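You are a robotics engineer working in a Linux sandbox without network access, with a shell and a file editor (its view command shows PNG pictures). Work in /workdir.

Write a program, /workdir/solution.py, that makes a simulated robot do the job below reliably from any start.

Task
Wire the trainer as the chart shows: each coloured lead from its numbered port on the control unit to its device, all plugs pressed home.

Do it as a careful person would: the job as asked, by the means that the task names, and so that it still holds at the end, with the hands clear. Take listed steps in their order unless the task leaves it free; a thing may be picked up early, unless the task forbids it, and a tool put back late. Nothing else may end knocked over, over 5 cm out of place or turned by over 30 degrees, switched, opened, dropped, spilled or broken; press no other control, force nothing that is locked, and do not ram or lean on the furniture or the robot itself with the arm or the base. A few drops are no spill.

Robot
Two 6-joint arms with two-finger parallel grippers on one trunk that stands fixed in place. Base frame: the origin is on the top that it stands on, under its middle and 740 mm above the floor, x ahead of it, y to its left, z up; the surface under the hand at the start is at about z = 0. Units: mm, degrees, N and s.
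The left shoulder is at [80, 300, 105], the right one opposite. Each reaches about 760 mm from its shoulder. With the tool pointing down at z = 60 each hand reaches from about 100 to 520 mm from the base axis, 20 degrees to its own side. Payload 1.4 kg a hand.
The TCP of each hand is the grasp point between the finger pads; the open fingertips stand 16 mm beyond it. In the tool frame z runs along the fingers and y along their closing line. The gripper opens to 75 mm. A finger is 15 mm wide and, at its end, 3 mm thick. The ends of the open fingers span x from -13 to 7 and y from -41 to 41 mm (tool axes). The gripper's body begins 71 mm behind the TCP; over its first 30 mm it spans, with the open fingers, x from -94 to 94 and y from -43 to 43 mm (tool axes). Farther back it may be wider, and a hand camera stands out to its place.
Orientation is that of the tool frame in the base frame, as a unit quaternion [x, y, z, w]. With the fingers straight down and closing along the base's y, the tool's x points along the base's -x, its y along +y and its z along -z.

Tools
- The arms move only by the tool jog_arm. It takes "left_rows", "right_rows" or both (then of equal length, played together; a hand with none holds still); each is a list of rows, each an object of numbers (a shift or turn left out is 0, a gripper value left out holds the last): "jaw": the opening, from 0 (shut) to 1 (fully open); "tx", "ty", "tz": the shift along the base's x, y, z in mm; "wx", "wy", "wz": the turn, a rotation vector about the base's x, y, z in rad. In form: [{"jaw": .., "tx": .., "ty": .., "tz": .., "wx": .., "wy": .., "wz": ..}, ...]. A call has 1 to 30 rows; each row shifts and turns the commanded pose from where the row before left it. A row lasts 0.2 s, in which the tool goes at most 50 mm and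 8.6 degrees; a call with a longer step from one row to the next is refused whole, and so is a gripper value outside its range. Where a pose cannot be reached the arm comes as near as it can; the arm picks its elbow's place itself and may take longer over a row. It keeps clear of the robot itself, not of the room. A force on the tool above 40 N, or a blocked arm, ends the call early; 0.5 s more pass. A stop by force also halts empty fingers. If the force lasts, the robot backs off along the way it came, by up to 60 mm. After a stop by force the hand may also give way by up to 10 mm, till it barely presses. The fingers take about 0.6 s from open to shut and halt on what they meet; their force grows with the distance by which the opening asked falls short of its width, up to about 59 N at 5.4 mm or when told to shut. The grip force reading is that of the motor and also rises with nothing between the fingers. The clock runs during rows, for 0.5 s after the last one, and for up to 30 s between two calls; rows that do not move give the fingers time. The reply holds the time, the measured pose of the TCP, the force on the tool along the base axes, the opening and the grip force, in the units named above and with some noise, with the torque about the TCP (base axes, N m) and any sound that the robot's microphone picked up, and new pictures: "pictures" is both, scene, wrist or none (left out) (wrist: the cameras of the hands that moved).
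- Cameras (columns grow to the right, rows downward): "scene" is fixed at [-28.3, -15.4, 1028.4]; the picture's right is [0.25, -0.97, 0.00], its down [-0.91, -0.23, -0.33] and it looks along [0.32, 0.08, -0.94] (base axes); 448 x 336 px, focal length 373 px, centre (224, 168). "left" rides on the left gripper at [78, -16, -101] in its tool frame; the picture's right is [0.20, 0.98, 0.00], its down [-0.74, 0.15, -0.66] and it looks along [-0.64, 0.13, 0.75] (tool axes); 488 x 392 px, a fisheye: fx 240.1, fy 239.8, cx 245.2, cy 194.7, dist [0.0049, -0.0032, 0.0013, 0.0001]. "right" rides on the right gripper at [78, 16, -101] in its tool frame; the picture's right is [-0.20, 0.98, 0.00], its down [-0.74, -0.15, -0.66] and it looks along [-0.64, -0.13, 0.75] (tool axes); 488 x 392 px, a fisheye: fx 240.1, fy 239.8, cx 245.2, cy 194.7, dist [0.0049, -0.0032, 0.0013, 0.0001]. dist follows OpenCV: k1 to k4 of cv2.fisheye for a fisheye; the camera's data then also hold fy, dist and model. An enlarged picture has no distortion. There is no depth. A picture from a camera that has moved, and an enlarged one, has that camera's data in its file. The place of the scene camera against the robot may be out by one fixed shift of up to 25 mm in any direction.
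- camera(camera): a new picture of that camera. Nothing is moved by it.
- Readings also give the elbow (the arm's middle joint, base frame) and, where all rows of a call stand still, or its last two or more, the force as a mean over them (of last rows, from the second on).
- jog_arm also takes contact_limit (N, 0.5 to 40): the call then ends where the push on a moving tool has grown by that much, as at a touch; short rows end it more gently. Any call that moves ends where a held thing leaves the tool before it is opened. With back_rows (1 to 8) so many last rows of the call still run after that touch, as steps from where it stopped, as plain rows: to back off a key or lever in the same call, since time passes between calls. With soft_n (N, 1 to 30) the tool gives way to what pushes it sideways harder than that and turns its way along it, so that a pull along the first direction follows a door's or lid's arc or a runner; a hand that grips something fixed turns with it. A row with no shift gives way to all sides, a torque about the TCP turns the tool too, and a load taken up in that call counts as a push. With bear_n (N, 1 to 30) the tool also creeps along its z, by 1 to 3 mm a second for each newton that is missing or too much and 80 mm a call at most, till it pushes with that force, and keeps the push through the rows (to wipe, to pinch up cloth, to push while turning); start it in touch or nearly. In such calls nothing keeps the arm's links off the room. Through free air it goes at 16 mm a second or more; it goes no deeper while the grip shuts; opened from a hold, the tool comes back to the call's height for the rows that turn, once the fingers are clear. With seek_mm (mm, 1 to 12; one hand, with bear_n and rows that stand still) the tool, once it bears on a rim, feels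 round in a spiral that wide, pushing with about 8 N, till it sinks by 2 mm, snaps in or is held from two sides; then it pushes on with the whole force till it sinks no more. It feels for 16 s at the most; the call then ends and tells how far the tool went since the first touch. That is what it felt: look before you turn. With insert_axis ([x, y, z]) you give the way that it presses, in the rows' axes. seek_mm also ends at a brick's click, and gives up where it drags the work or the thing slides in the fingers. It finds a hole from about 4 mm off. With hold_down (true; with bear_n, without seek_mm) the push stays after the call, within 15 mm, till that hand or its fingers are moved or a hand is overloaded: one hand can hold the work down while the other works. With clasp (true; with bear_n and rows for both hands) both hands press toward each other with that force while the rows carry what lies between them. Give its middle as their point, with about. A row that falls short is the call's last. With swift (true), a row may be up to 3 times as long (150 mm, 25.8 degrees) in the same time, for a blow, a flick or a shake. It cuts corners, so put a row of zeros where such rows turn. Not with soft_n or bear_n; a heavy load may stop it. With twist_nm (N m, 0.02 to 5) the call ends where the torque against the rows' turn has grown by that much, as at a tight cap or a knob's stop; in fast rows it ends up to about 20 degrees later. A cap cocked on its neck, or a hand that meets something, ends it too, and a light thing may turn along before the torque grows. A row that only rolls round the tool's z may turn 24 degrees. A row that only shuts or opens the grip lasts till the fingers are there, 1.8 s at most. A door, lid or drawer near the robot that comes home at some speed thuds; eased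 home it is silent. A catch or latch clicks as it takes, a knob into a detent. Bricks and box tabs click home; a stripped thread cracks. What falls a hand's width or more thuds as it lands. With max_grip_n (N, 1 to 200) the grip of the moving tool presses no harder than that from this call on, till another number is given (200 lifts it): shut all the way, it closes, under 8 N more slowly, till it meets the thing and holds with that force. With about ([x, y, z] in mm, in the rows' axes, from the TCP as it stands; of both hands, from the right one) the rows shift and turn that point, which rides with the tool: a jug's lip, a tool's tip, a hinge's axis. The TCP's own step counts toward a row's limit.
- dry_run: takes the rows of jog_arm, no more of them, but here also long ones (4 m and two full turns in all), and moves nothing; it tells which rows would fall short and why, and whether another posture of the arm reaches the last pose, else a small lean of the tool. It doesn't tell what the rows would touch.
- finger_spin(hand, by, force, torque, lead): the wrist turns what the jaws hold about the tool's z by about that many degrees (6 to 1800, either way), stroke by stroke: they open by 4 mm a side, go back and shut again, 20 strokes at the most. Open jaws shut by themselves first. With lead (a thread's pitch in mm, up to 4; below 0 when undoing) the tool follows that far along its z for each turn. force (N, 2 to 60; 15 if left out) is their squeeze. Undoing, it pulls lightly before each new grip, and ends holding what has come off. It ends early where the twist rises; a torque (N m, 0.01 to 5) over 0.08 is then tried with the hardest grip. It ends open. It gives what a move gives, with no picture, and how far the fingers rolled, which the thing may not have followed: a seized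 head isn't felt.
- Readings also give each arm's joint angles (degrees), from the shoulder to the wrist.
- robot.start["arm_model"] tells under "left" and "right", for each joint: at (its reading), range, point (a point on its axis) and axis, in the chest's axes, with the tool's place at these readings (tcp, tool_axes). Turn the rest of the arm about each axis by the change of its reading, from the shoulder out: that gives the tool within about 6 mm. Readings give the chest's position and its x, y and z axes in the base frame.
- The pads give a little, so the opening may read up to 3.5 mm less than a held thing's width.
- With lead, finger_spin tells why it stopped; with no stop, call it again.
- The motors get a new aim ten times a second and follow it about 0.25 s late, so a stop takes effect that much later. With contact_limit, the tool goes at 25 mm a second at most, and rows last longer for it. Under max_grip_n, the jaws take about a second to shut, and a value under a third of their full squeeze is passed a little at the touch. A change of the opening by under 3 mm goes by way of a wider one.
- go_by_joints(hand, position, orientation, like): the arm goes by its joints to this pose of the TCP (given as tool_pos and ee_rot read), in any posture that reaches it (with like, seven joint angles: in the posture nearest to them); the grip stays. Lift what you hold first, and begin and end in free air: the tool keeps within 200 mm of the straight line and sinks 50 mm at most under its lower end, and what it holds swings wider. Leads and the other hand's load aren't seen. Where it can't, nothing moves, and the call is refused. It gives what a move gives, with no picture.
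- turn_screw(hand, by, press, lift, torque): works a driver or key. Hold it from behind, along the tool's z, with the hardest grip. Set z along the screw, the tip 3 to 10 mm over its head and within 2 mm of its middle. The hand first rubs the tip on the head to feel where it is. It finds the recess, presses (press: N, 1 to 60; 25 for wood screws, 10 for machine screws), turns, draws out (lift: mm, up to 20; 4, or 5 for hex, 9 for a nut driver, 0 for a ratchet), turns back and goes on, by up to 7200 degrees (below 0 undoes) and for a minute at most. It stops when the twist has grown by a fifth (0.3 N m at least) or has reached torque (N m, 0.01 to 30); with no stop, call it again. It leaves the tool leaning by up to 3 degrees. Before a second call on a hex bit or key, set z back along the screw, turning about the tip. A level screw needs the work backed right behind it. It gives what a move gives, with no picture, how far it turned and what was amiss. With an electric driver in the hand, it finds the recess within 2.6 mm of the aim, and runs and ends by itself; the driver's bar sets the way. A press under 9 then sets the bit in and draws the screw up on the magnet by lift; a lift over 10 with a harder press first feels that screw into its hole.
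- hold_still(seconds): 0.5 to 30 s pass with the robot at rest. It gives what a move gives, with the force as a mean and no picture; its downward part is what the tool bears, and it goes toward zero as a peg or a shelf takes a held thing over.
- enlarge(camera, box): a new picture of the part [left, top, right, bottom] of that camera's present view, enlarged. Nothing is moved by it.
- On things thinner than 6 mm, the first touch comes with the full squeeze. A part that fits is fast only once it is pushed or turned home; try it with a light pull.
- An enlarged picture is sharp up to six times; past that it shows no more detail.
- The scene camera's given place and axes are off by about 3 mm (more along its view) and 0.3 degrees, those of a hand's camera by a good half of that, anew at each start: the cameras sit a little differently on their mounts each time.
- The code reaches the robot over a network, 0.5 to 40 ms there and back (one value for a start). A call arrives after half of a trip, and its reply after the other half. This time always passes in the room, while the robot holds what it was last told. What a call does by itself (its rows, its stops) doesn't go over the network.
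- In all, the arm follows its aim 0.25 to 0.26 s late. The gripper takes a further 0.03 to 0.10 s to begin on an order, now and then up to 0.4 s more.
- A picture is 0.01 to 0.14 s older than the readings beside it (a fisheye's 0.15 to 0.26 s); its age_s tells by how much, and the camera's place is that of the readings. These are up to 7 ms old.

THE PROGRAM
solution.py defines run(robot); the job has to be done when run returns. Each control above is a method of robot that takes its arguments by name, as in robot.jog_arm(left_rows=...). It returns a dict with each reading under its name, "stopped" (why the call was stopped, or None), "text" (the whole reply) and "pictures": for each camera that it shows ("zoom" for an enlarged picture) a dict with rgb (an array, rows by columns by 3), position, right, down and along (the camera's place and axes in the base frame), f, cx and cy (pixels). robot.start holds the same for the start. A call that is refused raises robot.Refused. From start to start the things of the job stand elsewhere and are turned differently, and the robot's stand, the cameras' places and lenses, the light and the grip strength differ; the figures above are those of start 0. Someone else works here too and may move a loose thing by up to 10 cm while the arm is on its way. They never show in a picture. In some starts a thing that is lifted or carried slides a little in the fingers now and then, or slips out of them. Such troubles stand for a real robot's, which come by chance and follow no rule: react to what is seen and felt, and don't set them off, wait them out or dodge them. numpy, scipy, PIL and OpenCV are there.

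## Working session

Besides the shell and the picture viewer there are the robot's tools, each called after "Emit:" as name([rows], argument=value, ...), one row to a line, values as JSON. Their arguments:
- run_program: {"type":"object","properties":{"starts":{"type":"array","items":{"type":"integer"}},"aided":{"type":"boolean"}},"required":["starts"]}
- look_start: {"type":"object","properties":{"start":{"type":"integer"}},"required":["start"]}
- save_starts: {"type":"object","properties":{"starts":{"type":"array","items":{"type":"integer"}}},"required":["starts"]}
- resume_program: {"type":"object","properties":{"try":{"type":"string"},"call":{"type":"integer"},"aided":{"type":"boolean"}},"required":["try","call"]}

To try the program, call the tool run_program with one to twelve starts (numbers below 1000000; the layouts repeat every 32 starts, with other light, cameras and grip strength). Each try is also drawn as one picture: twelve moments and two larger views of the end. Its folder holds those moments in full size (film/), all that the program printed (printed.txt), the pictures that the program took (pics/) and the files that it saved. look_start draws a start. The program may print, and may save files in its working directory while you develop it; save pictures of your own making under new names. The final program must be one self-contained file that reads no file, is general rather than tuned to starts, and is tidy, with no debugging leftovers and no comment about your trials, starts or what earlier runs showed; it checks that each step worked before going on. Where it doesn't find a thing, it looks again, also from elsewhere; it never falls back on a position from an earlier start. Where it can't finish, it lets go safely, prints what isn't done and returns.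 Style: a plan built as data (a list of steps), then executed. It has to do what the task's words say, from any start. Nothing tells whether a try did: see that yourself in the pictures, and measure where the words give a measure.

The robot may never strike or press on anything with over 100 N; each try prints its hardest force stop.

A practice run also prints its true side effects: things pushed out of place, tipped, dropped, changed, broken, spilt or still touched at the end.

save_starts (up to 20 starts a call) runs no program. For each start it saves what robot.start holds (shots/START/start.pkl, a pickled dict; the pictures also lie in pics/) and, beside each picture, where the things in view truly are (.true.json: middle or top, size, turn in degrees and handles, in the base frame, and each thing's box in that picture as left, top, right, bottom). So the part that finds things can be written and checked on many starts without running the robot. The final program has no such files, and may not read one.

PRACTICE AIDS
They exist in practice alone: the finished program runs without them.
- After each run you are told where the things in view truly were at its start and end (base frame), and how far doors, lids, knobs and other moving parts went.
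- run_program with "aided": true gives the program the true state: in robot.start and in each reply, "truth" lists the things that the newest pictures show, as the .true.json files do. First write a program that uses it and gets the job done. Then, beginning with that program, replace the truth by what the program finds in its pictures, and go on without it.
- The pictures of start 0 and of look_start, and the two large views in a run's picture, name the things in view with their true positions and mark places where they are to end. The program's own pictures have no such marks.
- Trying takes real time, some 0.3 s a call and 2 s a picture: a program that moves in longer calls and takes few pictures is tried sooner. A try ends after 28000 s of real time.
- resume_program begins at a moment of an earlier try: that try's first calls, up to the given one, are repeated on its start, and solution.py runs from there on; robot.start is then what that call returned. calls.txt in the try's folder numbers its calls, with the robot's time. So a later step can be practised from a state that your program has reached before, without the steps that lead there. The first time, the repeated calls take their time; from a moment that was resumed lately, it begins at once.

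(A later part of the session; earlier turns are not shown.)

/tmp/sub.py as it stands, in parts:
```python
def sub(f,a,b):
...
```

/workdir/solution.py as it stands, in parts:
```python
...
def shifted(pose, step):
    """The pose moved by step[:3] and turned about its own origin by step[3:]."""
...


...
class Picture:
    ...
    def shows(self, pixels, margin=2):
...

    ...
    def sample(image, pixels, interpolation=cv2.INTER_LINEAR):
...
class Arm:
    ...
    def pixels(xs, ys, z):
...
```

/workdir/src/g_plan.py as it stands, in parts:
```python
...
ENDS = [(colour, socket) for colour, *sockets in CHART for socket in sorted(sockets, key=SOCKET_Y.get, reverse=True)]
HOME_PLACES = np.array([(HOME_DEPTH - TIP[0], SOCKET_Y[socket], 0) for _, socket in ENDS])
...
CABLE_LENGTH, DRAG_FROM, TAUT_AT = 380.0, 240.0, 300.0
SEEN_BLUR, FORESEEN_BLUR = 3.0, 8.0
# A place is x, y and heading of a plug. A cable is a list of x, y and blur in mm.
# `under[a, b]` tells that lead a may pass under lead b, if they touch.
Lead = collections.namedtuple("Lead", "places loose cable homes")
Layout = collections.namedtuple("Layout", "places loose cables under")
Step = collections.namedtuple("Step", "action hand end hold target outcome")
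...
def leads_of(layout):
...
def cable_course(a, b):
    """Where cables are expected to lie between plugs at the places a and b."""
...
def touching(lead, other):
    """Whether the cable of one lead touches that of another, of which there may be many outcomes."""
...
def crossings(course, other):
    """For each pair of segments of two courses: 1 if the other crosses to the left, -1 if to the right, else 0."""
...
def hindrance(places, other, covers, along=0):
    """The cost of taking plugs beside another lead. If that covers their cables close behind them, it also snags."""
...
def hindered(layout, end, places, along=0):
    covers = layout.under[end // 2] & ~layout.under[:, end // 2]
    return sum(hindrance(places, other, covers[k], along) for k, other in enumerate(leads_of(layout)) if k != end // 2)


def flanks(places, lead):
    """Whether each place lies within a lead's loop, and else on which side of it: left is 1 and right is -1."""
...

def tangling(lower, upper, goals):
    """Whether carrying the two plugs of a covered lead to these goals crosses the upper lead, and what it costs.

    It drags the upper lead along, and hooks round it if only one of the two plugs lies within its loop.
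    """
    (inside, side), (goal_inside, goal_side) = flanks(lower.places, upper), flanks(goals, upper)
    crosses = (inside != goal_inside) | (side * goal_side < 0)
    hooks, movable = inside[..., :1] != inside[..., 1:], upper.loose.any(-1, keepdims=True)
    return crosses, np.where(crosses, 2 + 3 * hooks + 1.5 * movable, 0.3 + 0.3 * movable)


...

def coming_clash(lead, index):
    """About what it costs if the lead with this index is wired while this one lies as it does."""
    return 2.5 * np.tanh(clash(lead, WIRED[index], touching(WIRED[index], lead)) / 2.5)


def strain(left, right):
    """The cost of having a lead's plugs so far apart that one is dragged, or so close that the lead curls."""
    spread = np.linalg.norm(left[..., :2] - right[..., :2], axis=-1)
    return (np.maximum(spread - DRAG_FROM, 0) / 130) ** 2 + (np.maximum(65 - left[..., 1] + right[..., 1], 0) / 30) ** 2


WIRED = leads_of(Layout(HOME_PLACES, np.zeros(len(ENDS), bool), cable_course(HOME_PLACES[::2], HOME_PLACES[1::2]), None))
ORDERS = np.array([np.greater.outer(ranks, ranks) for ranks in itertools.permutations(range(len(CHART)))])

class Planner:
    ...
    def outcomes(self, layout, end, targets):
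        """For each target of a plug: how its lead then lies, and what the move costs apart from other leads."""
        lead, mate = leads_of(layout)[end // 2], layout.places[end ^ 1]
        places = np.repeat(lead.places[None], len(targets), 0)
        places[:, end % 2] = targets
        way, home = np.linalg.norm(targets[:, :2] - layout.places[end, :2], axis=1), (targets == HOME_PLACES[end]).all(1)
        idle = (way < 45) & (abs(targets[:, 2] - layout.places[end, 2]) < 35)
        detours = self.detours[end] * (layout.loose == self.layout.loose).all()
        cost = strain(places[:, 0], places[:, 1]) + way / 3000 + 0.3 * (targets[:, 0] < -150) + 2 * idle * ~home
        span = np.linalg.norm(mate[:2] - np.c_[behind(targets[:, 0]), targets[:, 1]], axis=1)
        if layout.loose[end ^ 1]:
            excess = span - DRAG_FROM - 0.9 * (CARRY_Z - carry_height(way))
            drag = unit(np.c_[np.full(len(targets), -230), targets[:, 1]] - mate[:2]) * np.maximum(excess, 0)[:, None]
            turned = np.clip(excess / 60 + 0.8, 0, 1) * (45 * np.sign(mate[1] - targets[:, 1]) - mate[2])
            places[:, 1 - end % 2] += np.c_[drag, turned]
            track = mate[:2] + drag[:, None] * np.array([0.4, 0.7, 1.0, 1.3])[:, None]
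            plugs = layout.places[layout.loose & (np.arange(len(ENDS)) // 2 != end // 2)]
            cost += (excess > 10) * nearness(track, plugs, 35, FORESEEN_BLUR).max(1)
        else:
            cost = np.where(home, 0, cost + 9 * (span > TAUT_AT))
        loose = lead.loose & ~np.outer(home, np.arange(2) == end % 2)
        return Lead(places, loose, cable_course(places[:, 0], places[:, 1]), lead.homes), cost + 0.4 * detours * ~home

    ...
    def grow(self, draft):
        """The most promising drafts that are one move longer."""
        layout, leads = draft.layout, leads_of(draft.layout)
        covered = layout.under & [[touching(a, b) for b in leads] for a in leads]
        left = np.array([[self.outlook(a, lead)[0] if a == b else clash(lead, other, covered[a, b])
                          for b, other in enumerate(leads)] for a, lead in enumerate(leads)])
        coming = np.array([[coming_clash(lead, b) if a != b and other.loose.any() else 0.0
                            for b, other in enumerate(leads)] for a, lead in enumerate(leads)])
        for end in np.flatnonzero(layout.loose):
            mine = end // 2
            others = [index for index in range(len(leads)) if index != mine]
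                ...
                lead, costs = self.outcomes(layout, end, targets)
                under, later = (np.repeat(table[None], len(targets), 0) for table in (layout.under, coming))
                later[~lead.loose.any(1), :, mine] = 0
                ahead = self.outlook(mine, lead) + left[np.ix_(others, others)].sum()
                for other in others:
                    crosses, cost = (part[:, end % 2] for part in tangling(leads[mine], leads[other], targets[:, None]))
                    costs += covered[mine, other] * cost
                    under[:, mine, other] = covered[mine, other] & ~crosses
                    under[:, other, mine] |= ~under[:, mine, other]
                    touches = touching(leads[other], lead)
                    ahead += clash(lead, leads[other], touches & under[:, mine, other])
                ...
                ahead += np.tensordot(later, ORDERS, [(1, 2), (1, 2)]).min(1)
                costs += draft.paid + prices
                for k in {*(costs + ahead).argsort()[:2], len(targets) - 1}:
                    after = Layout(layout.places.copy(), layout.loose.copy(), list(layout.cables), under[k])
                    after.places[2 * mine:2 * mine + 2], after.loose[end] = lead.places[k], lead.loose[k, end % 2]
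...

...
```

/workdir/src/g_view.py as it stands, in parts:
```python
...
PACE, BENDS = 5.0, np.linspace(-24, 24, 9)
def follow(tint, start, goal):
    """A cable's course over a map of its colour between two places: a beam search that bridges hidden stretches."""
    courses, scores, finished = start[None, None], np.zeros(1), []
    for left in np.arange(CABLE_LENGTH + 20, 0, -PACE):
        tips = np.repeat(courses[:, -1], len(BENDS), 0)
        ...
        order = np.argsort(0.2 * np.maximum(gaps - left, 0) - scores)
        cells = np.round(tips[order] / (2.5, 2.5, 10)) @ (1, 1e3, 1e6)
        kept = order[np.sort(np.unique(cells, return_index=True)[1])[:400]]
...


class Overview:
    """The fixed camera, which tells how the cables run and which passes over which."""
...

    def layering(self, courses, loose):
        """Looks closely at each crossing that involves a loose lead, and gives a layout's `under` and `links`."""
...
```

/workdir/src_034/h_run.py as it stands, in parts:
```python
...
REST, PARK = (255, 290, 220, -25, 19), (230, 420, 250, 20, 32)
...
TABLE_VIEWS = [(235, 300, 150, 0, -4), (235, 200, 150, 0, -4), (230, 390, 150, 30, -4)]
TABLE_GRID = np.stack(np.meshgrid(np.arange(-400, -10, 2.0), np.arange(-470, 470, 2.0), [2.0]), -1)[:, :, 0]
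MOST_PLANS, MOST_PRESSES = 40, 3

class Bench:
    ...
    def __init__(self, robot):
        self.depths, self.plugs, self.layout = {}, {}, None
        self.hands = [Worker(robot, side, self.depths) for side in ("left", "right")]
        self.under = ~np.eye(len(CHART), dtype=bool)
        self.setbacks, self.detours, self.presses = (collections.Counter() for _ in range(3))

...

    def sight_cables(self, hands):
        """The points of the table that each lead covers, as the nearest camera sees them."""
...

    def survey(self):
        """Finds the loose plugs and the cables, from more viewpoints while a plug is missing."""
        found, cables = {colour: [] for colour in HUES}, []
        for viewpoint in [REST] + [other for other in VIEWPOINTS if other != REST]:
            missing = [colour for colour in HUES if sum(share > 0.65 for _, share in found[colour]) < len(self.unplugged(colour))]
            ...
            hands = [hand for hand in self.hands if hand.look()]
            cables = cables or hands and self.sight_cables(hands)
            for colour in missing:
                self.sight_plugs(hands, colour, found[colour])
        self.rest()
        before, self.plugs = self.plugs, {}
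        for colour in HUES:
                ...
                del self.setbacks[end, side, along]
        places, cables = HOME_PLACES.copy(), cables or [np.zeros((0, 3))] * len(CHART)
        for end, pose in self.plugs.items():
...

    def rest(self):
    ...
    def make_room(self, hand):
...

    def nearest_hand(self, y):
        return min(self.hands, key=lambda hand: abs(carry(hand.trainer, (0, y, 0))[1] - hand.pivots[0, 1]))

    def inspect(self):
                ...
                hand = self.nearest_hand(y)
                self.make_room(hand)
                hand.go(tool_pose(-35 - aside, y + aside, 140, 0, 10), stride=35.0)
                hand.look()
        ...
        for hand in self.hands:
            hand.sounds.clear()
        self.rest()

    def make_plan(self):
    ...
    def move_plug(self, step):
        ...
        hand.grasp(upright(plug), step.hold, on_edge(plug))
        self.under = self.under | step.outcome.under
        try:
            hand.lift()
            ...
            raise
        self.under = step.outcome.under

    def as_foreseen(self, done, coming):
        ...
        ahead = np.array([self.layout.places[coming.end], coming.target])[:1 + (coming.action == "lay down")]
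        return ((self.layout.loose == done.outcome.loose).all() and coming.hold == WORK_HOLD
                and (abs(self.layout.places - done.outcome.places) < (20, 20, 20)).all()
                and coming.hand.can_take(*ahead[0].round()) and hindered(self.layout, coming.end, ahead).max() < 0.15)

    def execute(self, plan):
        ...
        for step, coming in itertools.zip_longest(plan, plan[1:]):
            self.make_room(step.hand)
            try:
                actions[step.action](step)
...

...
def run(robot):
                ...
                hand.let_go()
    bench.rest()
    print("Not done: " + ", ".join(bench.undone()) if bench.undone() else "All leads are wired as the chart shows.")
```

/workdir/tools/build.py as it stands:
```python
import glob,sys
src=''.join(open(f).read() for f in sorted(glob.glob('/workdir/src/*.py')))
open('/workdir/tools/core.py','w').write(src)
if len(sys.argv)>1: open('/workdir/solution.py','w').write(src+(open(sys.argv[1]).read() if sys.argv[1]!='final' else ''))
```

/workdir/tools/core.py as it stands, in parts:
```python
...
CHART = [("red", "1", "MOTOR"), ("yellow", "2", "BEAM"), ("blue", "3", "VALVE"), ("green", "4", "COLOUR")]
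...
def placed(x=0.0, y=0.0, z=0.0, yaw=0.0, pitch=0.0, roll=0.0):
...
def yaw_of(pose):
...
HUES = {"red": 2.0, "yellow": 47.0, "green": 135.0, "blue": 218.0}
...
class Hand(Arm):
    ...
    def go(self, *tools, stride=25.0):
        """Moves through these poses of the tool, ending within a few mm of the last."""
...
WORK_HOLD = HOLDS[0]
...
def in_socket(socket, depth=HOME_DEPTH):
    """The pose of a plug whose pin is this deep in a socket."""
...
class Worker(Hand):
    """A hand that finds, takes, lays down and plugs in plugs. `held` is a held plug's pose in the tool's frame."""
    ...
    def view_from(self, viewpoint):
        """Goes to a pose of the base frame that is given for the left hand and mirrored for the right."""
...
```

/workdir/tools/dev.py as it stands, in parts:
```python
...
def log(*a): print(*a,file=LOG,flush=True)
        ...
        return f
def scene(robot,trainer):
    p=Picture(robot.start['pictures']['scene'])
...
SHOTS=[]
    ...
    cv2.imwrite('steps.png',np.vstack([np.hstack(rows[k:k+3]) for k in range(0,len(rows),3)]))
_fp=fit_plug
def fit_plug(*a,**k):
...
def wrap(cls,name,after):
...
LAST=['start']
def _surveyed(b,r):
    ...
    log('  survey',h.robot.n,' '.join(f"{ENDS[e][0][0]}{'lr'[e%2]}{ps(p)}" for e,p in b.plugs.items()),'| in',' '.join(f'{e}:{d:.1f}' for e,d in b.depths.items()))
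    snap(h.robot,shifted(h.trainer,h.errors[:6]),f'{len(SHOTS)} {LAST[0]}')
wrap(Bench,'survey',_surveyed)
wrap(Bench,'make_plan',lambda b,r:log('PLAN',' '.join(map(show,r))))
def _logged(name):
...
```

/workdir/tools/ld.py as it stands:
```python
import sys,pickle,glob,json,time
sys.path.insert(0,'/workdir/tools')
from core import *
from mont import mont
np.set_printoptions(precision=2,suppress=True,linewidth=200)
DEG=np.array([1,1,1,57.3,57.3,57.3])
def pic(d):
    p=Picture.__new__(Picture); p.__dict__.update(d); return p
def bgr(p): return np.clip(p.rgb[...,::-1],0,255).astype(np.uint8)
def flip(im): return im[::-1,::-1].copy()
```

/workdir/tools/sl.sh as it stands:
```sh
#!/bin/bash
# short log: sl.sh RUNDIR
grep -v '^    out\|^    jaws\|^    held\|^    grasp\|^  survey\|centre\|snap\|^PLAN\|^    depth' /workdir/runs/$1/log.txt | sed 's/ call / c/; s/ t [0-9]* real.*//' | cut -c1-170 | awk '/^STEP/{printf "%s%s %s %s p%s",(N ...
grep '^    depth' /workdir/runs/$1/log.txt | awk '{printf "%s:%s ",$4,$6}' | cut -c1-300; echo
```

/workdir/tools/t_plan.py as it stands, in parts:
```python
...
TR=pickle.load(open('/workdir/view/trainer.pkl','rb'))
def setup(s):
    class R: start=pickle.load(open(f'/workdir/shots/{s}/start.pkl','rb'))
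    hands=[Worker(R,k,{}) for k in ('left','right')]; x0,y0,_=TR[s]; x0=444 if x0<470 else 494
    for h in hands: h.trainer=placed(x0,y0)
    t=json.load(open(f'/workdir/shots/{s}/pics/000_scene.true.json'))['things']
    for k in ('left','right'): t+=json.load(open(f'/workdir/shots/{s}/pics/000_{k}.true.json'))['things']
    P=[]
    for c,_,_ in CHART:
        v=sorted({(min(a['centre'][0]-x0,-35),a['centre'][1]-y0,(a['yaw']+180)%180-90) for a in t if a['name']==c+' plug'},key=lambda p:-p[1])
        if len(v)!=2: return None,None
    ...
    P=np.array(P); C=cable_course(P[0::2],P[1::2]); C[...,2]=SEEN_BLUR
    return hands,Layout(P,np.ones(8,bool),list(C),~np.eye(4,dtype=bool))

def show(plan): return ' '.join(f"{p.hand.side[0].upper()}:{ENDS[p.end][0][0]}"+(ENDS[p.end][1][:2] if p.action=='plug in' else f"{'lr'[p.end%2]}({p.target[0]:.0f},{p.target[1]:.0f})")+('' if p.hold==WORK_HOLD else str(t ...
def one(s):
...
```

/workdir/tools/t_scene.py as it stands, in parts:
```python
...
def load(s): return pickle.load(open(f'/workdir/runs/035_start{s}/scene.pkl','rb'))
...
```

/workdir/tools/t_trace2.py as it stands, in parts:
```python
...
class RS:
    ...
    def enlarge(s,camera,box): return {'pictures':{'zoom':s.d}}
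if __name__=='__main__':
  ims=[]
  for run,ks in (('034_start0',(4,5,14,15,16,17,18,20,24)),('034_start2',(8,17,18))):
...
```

View /workdir/view/a.png

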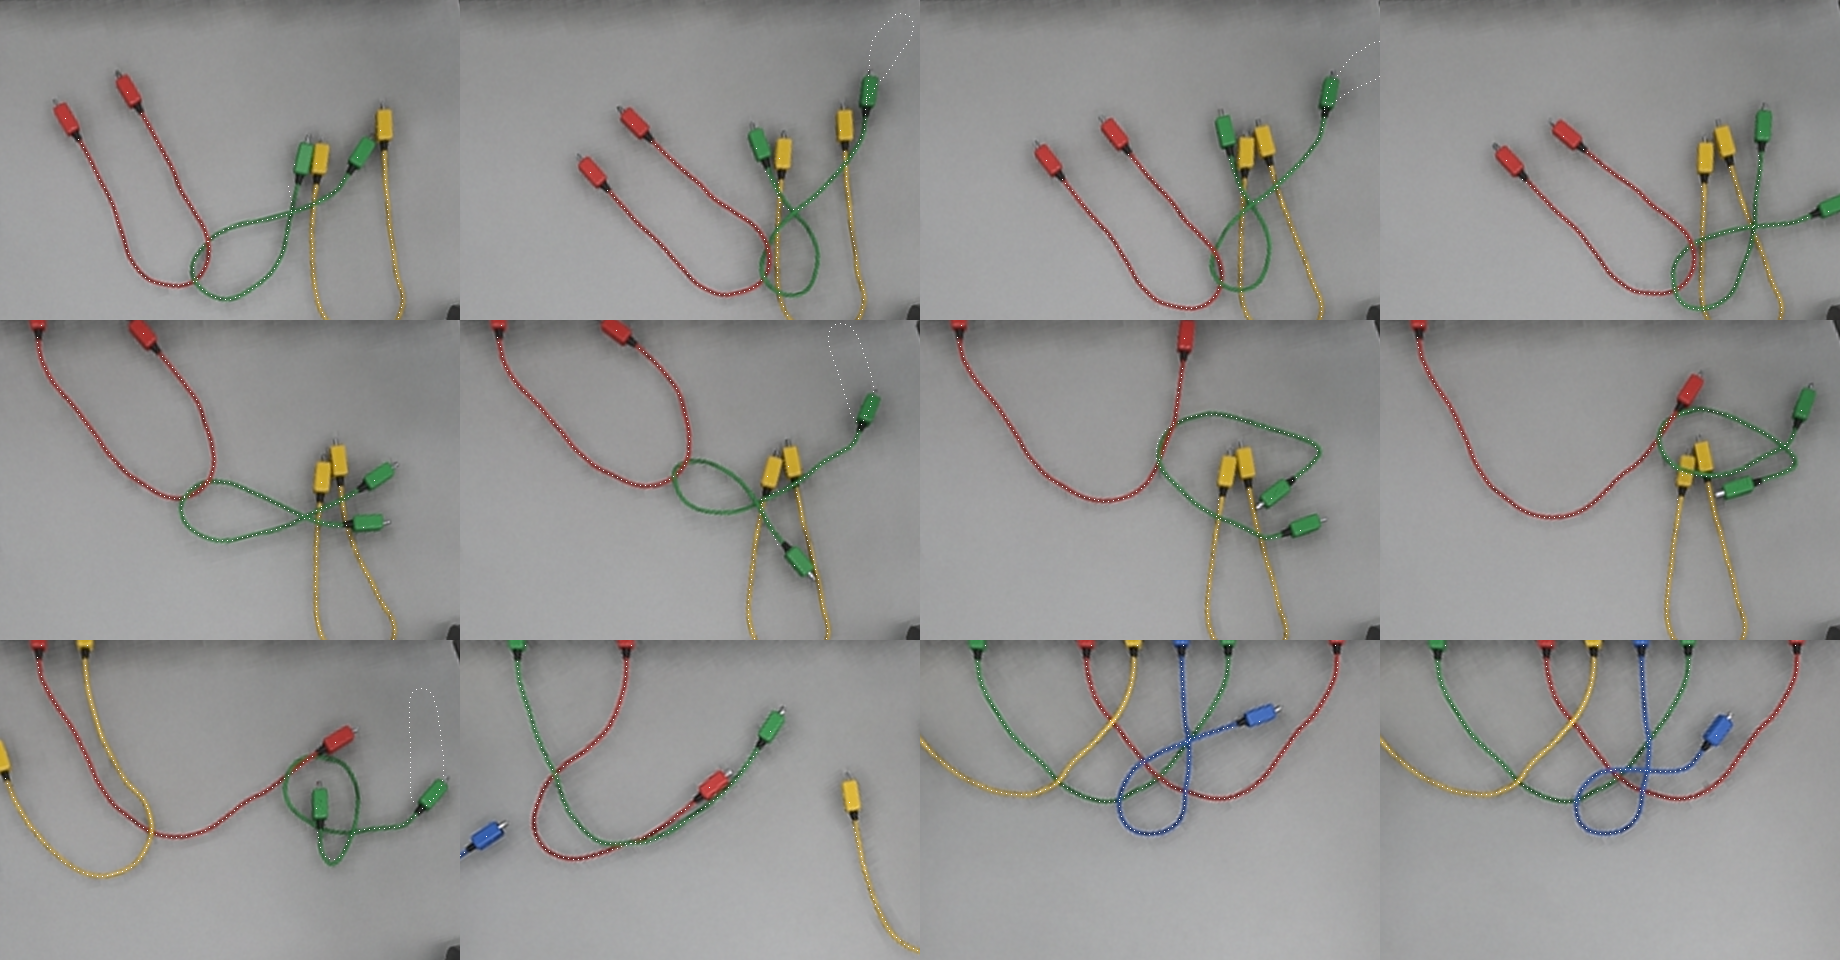

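```bash
cd /workdir; sed -i 's|(2.5, 2.5, 10)) @|(4, 4, 15)) @|; s|\[:400\]\]|[:1200]]|' src/g_view.py; python3 tools/build.py; cd tools; time python3 t_trace2.py; python3 t_trace.py >/dev/null; python3 t_trace2.py >/dev/null
```

```text
4 [400, 385, 400, 385] r<g:-1 g<r:-1 g<y:1
5 [395, 390, 400, 385] r<g:-1 y<g:-1 g<r:-1 g<y:-1
14 [395, 390, 400, 385] y<g:-1 g<r:0 g<y:-1
15 [400, 390, 400, 385] r<g:-1 y<g:0 g<r:-1 g<y:0
16 [400, 390, 400, 375] r<g:1 g<r:1 g<y:0
17 [400, 390, 400, 375] y<g:1 g<r:0
18 [400, 390, 400, 370] g<r:0 g<y:0
20 [400, 390, 400, 370] r<g:1 y<g:1 g<r:1
24 [400, 400, 400, 280] r<y:-1
8 [385, 380, 390, 395] r<g:1 g<r:1
17 [395, 400, 395, 400] r<y:-1 r<b:0 g<r:1 g<y:-1 g<b:1
18 [395, 400, 390, 400] r<y:-1 r<b:0 g<r:1 g<y:-1 g<b:1
real	0m24.626s
user	0m22.537s
sys	0m2.053s
```

View /workdir/view/a.png

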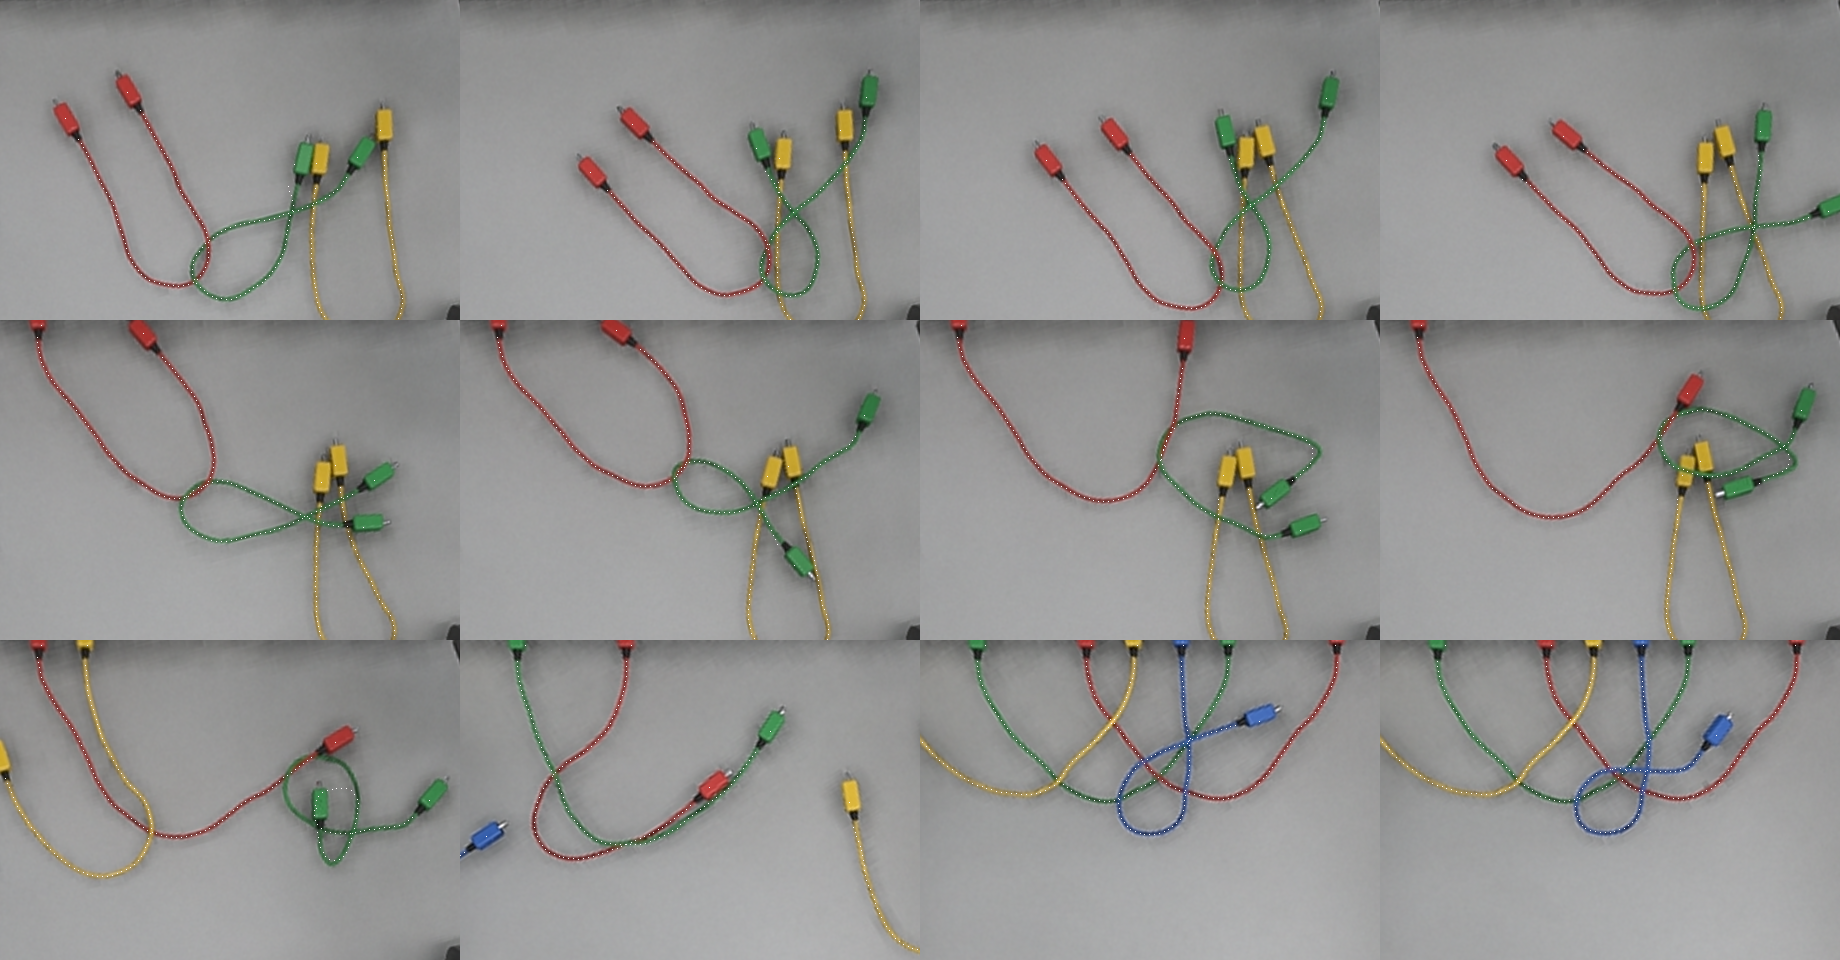

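```bash
cd /workdir
cat > /tmp/e3.py <<'EOF'
import sys; sys.path.insert(0,'/tmp')
from sub import sub
sub('g_plan','''# `under[a, b]` tells that lead a may pass under lead b, if they touch.
''','''# `under[a, b]` tells that lead a passes under lead b if they touch, and `links[a, b]` is the sum of the signs
# of those crossings. Carrying a plug of a cannot change that sum. If both sums are not 0, the leads are hooked.
''')
sub('g_plan','"places loose cables under")','"places loose cables under links")')
sub('g_plan','''    covers = layout.under[end // 2] & ~layout.under[:, end // 2]
    return sum(hindrance(places, other, covers[k], along) for k, other in enumerate(leads_of(layout)) if k != end // 2)
''','''    return sum(hindrance(places, other, layout.under[end // 2, k], along)
               for k, other in enumerate(leads_of(layout)) if k != end // 2)
''')
s=open('/workdir/src/g_plan.py').read()
i=s.index('def tangling'); j=s.index('def coming_clash')
s=s[:i]+'''def passes(lead, other, goals):
    """Whether each plug of a lead passes another lead on the way to these goals, and whether just one lies within it."""
    (inside, side), (goal_inside, goal_side) = flanks(lead.places, other), flanks(goals, other)
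    return (inside != goal_inside) | (side * goal_side < 0), inside[..., :1] != inside[..., 1:]


def tangling(drawn_out, hooks, movable):
    """The cost of carrying a lead that another covers, if it is drawn out from under that or ends hooked round it."""
    return (0.3 + 1.7 * drawn_out + 4.7 * hooks) * (1 + 0.5 * movable)


def clash(lead, other, covered):
    """About what another lead, as it lies now, adds to the cost of wiring this one."""
    if not lead.loose.any():
        return 0
    covered, movable = np.asarray(covered)[..., None], other.loose.any(-1, keepdims=True)
    taking = hindrance(lead.places, other, covered) * np.where(movable, 0.6, 1)
    passing, pinned = passes(lead, other, lead.homes)
    carrying = covered * tangling(passing & ~pinned, passing & pinned, movable)
    return (taking * lead.loose).sum(-1) + (carrying * lead.loose).max(-1)


'''+s[j:]
open('/workdir/src/g_plan.py','w').write(s)
sub('g_plan','(np.maximum(65 - left[..., 1] + right[..., 1], 0) / 30) ** 2','(np.maximum(75 - left[..., 1] + right[..., 1], 0) / 25) ** 2')
sub('g_plan','''WIRED = leads_of(Layout(HOME_PLACES, np.zeros(len(ENDS), bool), cable_course(HOME_PLACES[::2], HOME_PLACES[1::2]), None))
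''','''WIRED = [Lead(homes, np.zeros(2, bool), cable_course(homes[:1], homes[1:])[0], homes)
         for homes in HOME_PLACES.reshape(-1, 2, 3)]
''')
sub('g_plan','''        detours = self.detours[end] * (layout.loose == self.layout.loose).all()
        cost = strain(places[:, 0], places[:, 1]) + way / 3000 + 0.3 * (targets[:, 0] < -150) + 2 * idle * ~home
''','''        detours = (self.detours[end] + max(self.detours.total() - 2, 0)) * (layout.loose == self.layout.loose).all()
        setback = 0.3 * (targets[:, 0] < -150) + np.maximum(layout.places[end, 0] - targets[:, 0] - 50, 0) / 250
        cost = strain(places[:, 0], places[:, 1]) + way / 3000 + setback + 2 * idle * ~home
''')
sub('g_plan','''        covered = layout.under & [[touching(a, b) for b in leads] for a in leads]
''','''        covered = layout.under & [[touching(a, b) for b in leads] for a in leads] | (layout.links != 0)
''')
sub('g_plan','''                under, later = (np.repeat(table[None], len(targets), 0) for table in (layout.under, coming))
''','''                under, links, later = (np.repeat(table[None], len(targets), 0) for table in (covered, layout.links, coming))
''')
sub('g_plan','''                    crosses, cost = (part[:, end % 2] for part in tangling(leads[mine], leads[other], targets[:, None]))
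                    costs += covered[mine, other] * cost
                    under[:, mine, other] = covered[mine, other] & ~crosses
                    under[:, other, mine] |= ~under[:, mine, other]
''','''                    pinned = layout.links[mine, other]
                    links[:, other, mine] = pinned + crossings(lead.cable[..., :2], leads[other].cable[:, :2]).sum((1, 2))
                    drawn_out = passes(leads[mine], leads[other], targets[:, None])[0][:, end % 2] & (pinned == 0)
                    hooks = abs(pinned * links[:, other, mine])
                    costs += covered[mine, other] * tangling(drawn_out, hooks, leads[other].loose.any())
                    under[:, mine, other] &= ~drawn_out
                    under[:, other, mine] = ~under[:, mine, other] | (links[:, other, mine] != 0)
''')
sub('g_plan','''                costs += draft.paid + prices
''','''                ahead += 2 * abs(links * links.swapaxes(1, 2)).sum((1, 2))
                costs += draft.paid + prices
''')
sub('g_plan','list(layout.cables), under[k])','list(layout.cables), under[k], links[k])')
sub('g_view','np.arange(CABLE_LENGTH + 20, 0, -PACE)','np.arange(CABLE_LENGTH + 25, 0, -PACE)')
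sub('g_view','''    def layering(self, courses, loose):''','''    def layout(self, plugs, loose):
        """How the leads lie, for the poses of all ends."""
        courses = self.courses(plugs)
        cables = [np.insert(course[np.linspace(0, len(course) - 1, 40).round().astype(int)], 2, SEEN_BLUR, 1)
                  for course in courses]
        places = np.array([(*plug[:2, 3], yaw_of(plug)) for plug in plugs])
        return Layout(places, loose, cables, *self.layering(courses, loose))

    def layering(self, courses, loose):''')
s=open('/workdir/src/h_run.py').read()
i=s.index('    def sight_cables'); j=s.index('    def survey')
s=s[:i]+s[j:]
i=s.index('TABLE_GRID'); j=s.index('MOST_PLANS')
s=s[:i]+s[j:]
i=s.index('        places, cables = HOME_PLACES.copy()'); j=s.index('    def nearest_hand')
s=s[:i]+'''        self.overview = self.overview or Overview(self.robot, self.hands[0].trainer, self.plugs)
        self.layout = self.overview.layout([self.plugs.get(end, in_socket(socket)) for end, (_, socket) in enumerate(ENDS)],
                                           np.isin(np.arange(len(ENDS)), list(self.plugs)))

    def park(self, but=None):
        for hand in self.hands:
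            if hand is not but:
                hand.view_from(PARK)

'''+s[j:]
open('/workdir/src/h_run.py','w').write(s)
sub('h_run','''        self.depths, self.plugs, self.layout = {}, {}, None
''','''        self.robot, self.depths, self.plugs, self.layout, self.overview = robot, {}, {}, None, None
''')
sub('h_run','''        self.under = ~np.eye(len(CHART), dtype=bool)
''','')
sub('h_run','''        found, cables = {colour: [] for colour in HUES}, []
''','''        found = {colour: [] for colour in HUES}
''')
sub('h_run','''            cables = cables or hands and self.sight_cables(hands)
''','')
sub('h_run','''        self.rest()
        before, self.plugs''','''        self.park()
        before, self.plugs''')
sub('h_run','''                self.make_room(hand)
                hand.go(''','''                self.park(but=hand)
                hand.go(''')
sub('h_run','''            hand.sounds.clear()
        self.rest()
''','''            hand.sounds.clear()
''')
sub('h_run','''        self.under = self.under | step.outcome.under
''','')
sub('h_run','''        self.under = step.outcome.under
''','')
sub('h_run','''            self.make_room(step.hand)
''','')
sub('h_run','''            self.rest()
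            if (any''','''            step.hand.view_from(REST)
            if (any''')
sub('h_run','''    bench.rest()
''','''    bench.park()
''')
sub('h_run','''        return ((self.layout.loose == done.outcome.loose).all() and coming.hold == WORK_HOLD
''','''        return ((self.layout.loose == done.outcome.loose).all() and coming.hold == WORK_HOLD
                and (self.layout.links == done.outcome.links).all()
''')
EOF
python3 /tmp/e3.py; python3 tools/build.py; cd tools; python3 - <<'EOF'
s=open('t_plan.py').read()
s=s.replace("return hands,Layout(P,np.ones(8,bool),list(C),~np.eye(4,dtype=bool))","""U=np.zeros((4,4),bool); K=np.zeros((4,4),int)
    for a,b in itertools.combinations(range(4),2):
        sg=crossings(C[a,:,:2],C[b,:,:2]); U[b,a]=sg.any(); K[b,a]=sg.sum()
    return hands,Layout(P,np.ones(8,bool),list(C),U,K)""")
s=s.replace("def setup(s):","""def setup(s):
    import os
    if os.path.exists(f'/workdir/runs/035_start{s}'):
        from t_trace import RS,load
        D=load(s); O=Overview(RS(D),D['trainers'][0],D['plugs'])
        class R: start=pickle.load(open(f'/workdir/shots/{s}/start.pkl','rb'))
        hands=[Worker(R,k,{}) for k in ('left','right')]
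        for h,t in zip(hands,D['trainers']): h.trainer=placed(t[0,3],t[1,3],0,yaw_of(t))
        return hands,O.layout([D['plugs'][e] for e in range(8)],np.ones(8,bool))""")
s=s.replace("str(tuple(p.hold))) for p in plan)","str(tuple(p.hold)))+'*'*int(abs(p.outcome.links*p.outcome.links.T).sum()//2) for p in plan)")
open('t_plan.py','w').write(s)
s=open('t_trace.py').read(); i=s.index('ims=[]'); open('t_trace.py','w').write(s[:i]+"if __name__=='__main__':\n"+''.join(' '+l+'\n' for l in s[i:].split('\n')))
EOF
OMP_NUM_THREADS=1 python3 t_plan.py 1 5 12 19 24 30; python3 --version
```

```text
1 y-61 w10 n15 c22.3 t16 R:rr(-70,-210) R:gl(-105,90) R:r1 L:br(-175,210) R:g4 L:gCO R:yl(-105,90) R:y2 L:yBE R:rMO L:br(-70,120) L:bl(-105,210) R:br(-105,-90) R:b3 R:bVA
5 y-103 w10 n16 c25.8 t25 R:gr(-70,-300) R:yl(-175,-210) R:gl(-140,-150) R:rMO R:r1 R:br(-105,-90) R:b3 R:yl(-175,150) R:y2 L:yBE R:gr(-105,-270) R:gr(-140,-300) R:gl(-175,0) R:bVA R:g4 R:gCO
12 y-1 w10 n13 c23.0 t20 L:bl(-70,300) R:rMO R:r1 L:gCO L:g4 R:yl(-70,150) L:y2 L:br(-105,90) L:bl(-140,150) R:br(-105,-90) L:b3 R:bVA L:yBE
19 y-42 w10 n13 c26.1 t24 L:br(-175,120) R:rMO R:rl(-140,-120) R:g4 L:gCO R:r1 L:br(-105,0) R:br(-70,-120) R:b3 R:yl(-105,-60) L:yBE R:bVA L:y2
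24 y5 w10 n15 c26.2 t16 R:gr(-105,-120)* L:rl(-70,270) R:g4 R:yl(-105,-180) L:rr(-140,150) L:gCO L:br(-175,-150) R:b3 L:rr(-105,0) L:r1 R:rMO R:yl(-105,90) R:y2 L:yBE R:bVA
30 y-2 w10 n14 c27.4 t25 R:gl(-175,0) R:g4 L:r1 R:rMO R:yl(-105,-30) L:br(-140,90) R:bVA R:b3 R:yr(-140,-300) R:yr(-70,-120) L:yl(-105,210) L:y2 L:yBE L:gCO
Python 3.13.15
```

```bash
cd /workdir; python3 - <<'EOF'
s=open('tools/dev.py').read()
i=s.index('def scene('); j=s.index('_fp=fit_plug')
s=s[:i]+'''SHOTS=[]; TILES=[]; CROPS=[]; STATES=[]
def flatten(o,pics,xs,ys):
    y,x=np.meshgrid(ys,xs); g=np.stack([x,y,0*x+2],-1); out=np.zeros(x.shape+(3,),np.float32)
    for p in pics:
        px=o.pixels(g,p); m=p.shows(px); out[m]=p.sample(p.rgb,px)[m]
    return out.clip(0,255).astype(np.uint8)[...,::-1].copy()
def grid(ims,n,f):
    rows=ims+[0*ims[0]]*(-len(ims)%n); cv2.imwrite(f,np.vstack([np.hstack(rows[k:k+n]) for k in range(0,len(rows),n)]))
def snap(o,label):
    im=flatten(o,TILES[:3],np.arange(60,-380,-1.5),np.arange(420,-420,-1.5)); cv2.putText(im,label,(4,14),0,0.45,(0,0,255),1,cv2.LINE_AA); SHOTS.append(im); TILES.clear()
    grid(SHOTS,3,'steps.png')
def _top(o,picture,x,y,a,b,ta,tb):
    im=flatten(o,[picture],x+np.arange(20,-20,-.5),y+np.arange(20,-20,-.5)); im[39:41,39:41]=255
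    cv2.putText(im,f'{len(SHOTS)}{CHART[a if ta>tb else b][0][0]} {abs(ta-tb):.1f}',(1,10),0,0.4,(0,0,0),1,cv2.LINE_AA); CROPS.append(im); grid(CROPS,20,'crossings.png')
'''+s[j:]
s=s.replace("    snap(h.robot,shifted(h.trainer,h.errors[:6]),f'{len(SHOTS)} {LAST[0]}')","""    log('  layers',' '.join(f'{CHART[a][0][0]}<{CHART[c][0][0]}:{b.layout.links[a,c]}' for a,c in np.argwhere(b.layout.under)))
    STATES.append(dict(layout=tuple(b.layout),trainers=[(h.trainer,h.errors) for h in b.hands],setbacks=b.setbacks.copy(),detours=b.detours.copy())); pickle.dump(STATES,open('states.pkl','wb'))
    snap(b.overview,f'{len(SHOTS)} {LAST[0]}')""")
s=s.replace("wrap(Bench,'survey',_surveyed)","wrap(Bench,'survey',_surveyed)\nwrap(Overview,'enlarge',lambda s,r,*a:TILES.append(r))")
open('tools/dev.py','w').write(s)
s=open('tools/build.py').read()
s=s.replace("if len(sys.argv)>1:","if sys.argv[1:]==['tools/dev.py']: src=src.replace('                lower, upper, sign =','                _top(self,picture,x,y,a,b,tint_a,tint_b)\\n                lower, upper, sign =')\nif len(sys.argv)>1:")
open('tools/build.py','w').write(s)
EOF
sed -i "s/\^  survey/^  survey\\\\|^  layers\\\\|^  trainer/" tools/sl.sh; python3 tools/build.py tools/dev.py; python3 -c "
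import ast;ast.parse(open('/workdir/solution.py').read())"; grep -n "_top(" solution.py | cut -c1-80; grep -n "rest()\|make_room" solution.py; sed -n '/def survey/,/def nearest_hand/p' src/h_run.py
```

```text
1388:                _top(self,picture,x,y,a,b,tint_a,tint_b)
1615:def _top(o,picture,x,y,a,b,ta,tb):
    def survey(self):
        """Finds the loose plugs and the cables, from more viewpoints while a plug is missing."""
        found = {colour: [] for colour in HUES}
        for viewpoint in [REST] + [other for other in VIEWPOINTS if other != REST]:
            missing = [colour for colour in HUES if sum(share > 0.65 for _, share in found[colour]) < len(self.unplugged(colour))]
            if not missing:
                break
            for hand in self.hands:
                hand.view_from(viewpoint)
            hands = [hand for hand in self.hands if hand.look()]
            for colour in missing:
                self.sight_plugs(hands, colour, found[colour])
        self.park()
        before, self.plugs = self.plugs, {}
        for colour in HUES:
            ends = self.unplugged(colour)
            poses = [pose for pose, _ in sorted(found[colour], key=lambda entry: -entry[1])[:len(ends)]]
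            self.plugs.update(zip(ends, sorted(poses, key=lambda pose: -pose[1, 3])))
        for end, side, along in list(self.setbacks):
            if end not in self.plugs or end not in before or apart(before[end], self.plugs[end]) > 30:
                del self.setbacks[end, side, along]
        self.overview = self.overview or Overview(self.robot, self.hands[0].trainer, self.plugs)
        self.layout = self.overview.layout([self.plugs.get(end, in_socket(socket)) for end, (_, socket) in enumerate(ENDS)],
                                           np.isin(np.arange(len(ENDS)), list(self.plugs)))

    def park(self, but=None):
        for hand in self.hands:
            if hand is not but:
                hand.view_from(PARK)

    def nearest_hand(self, y):
```

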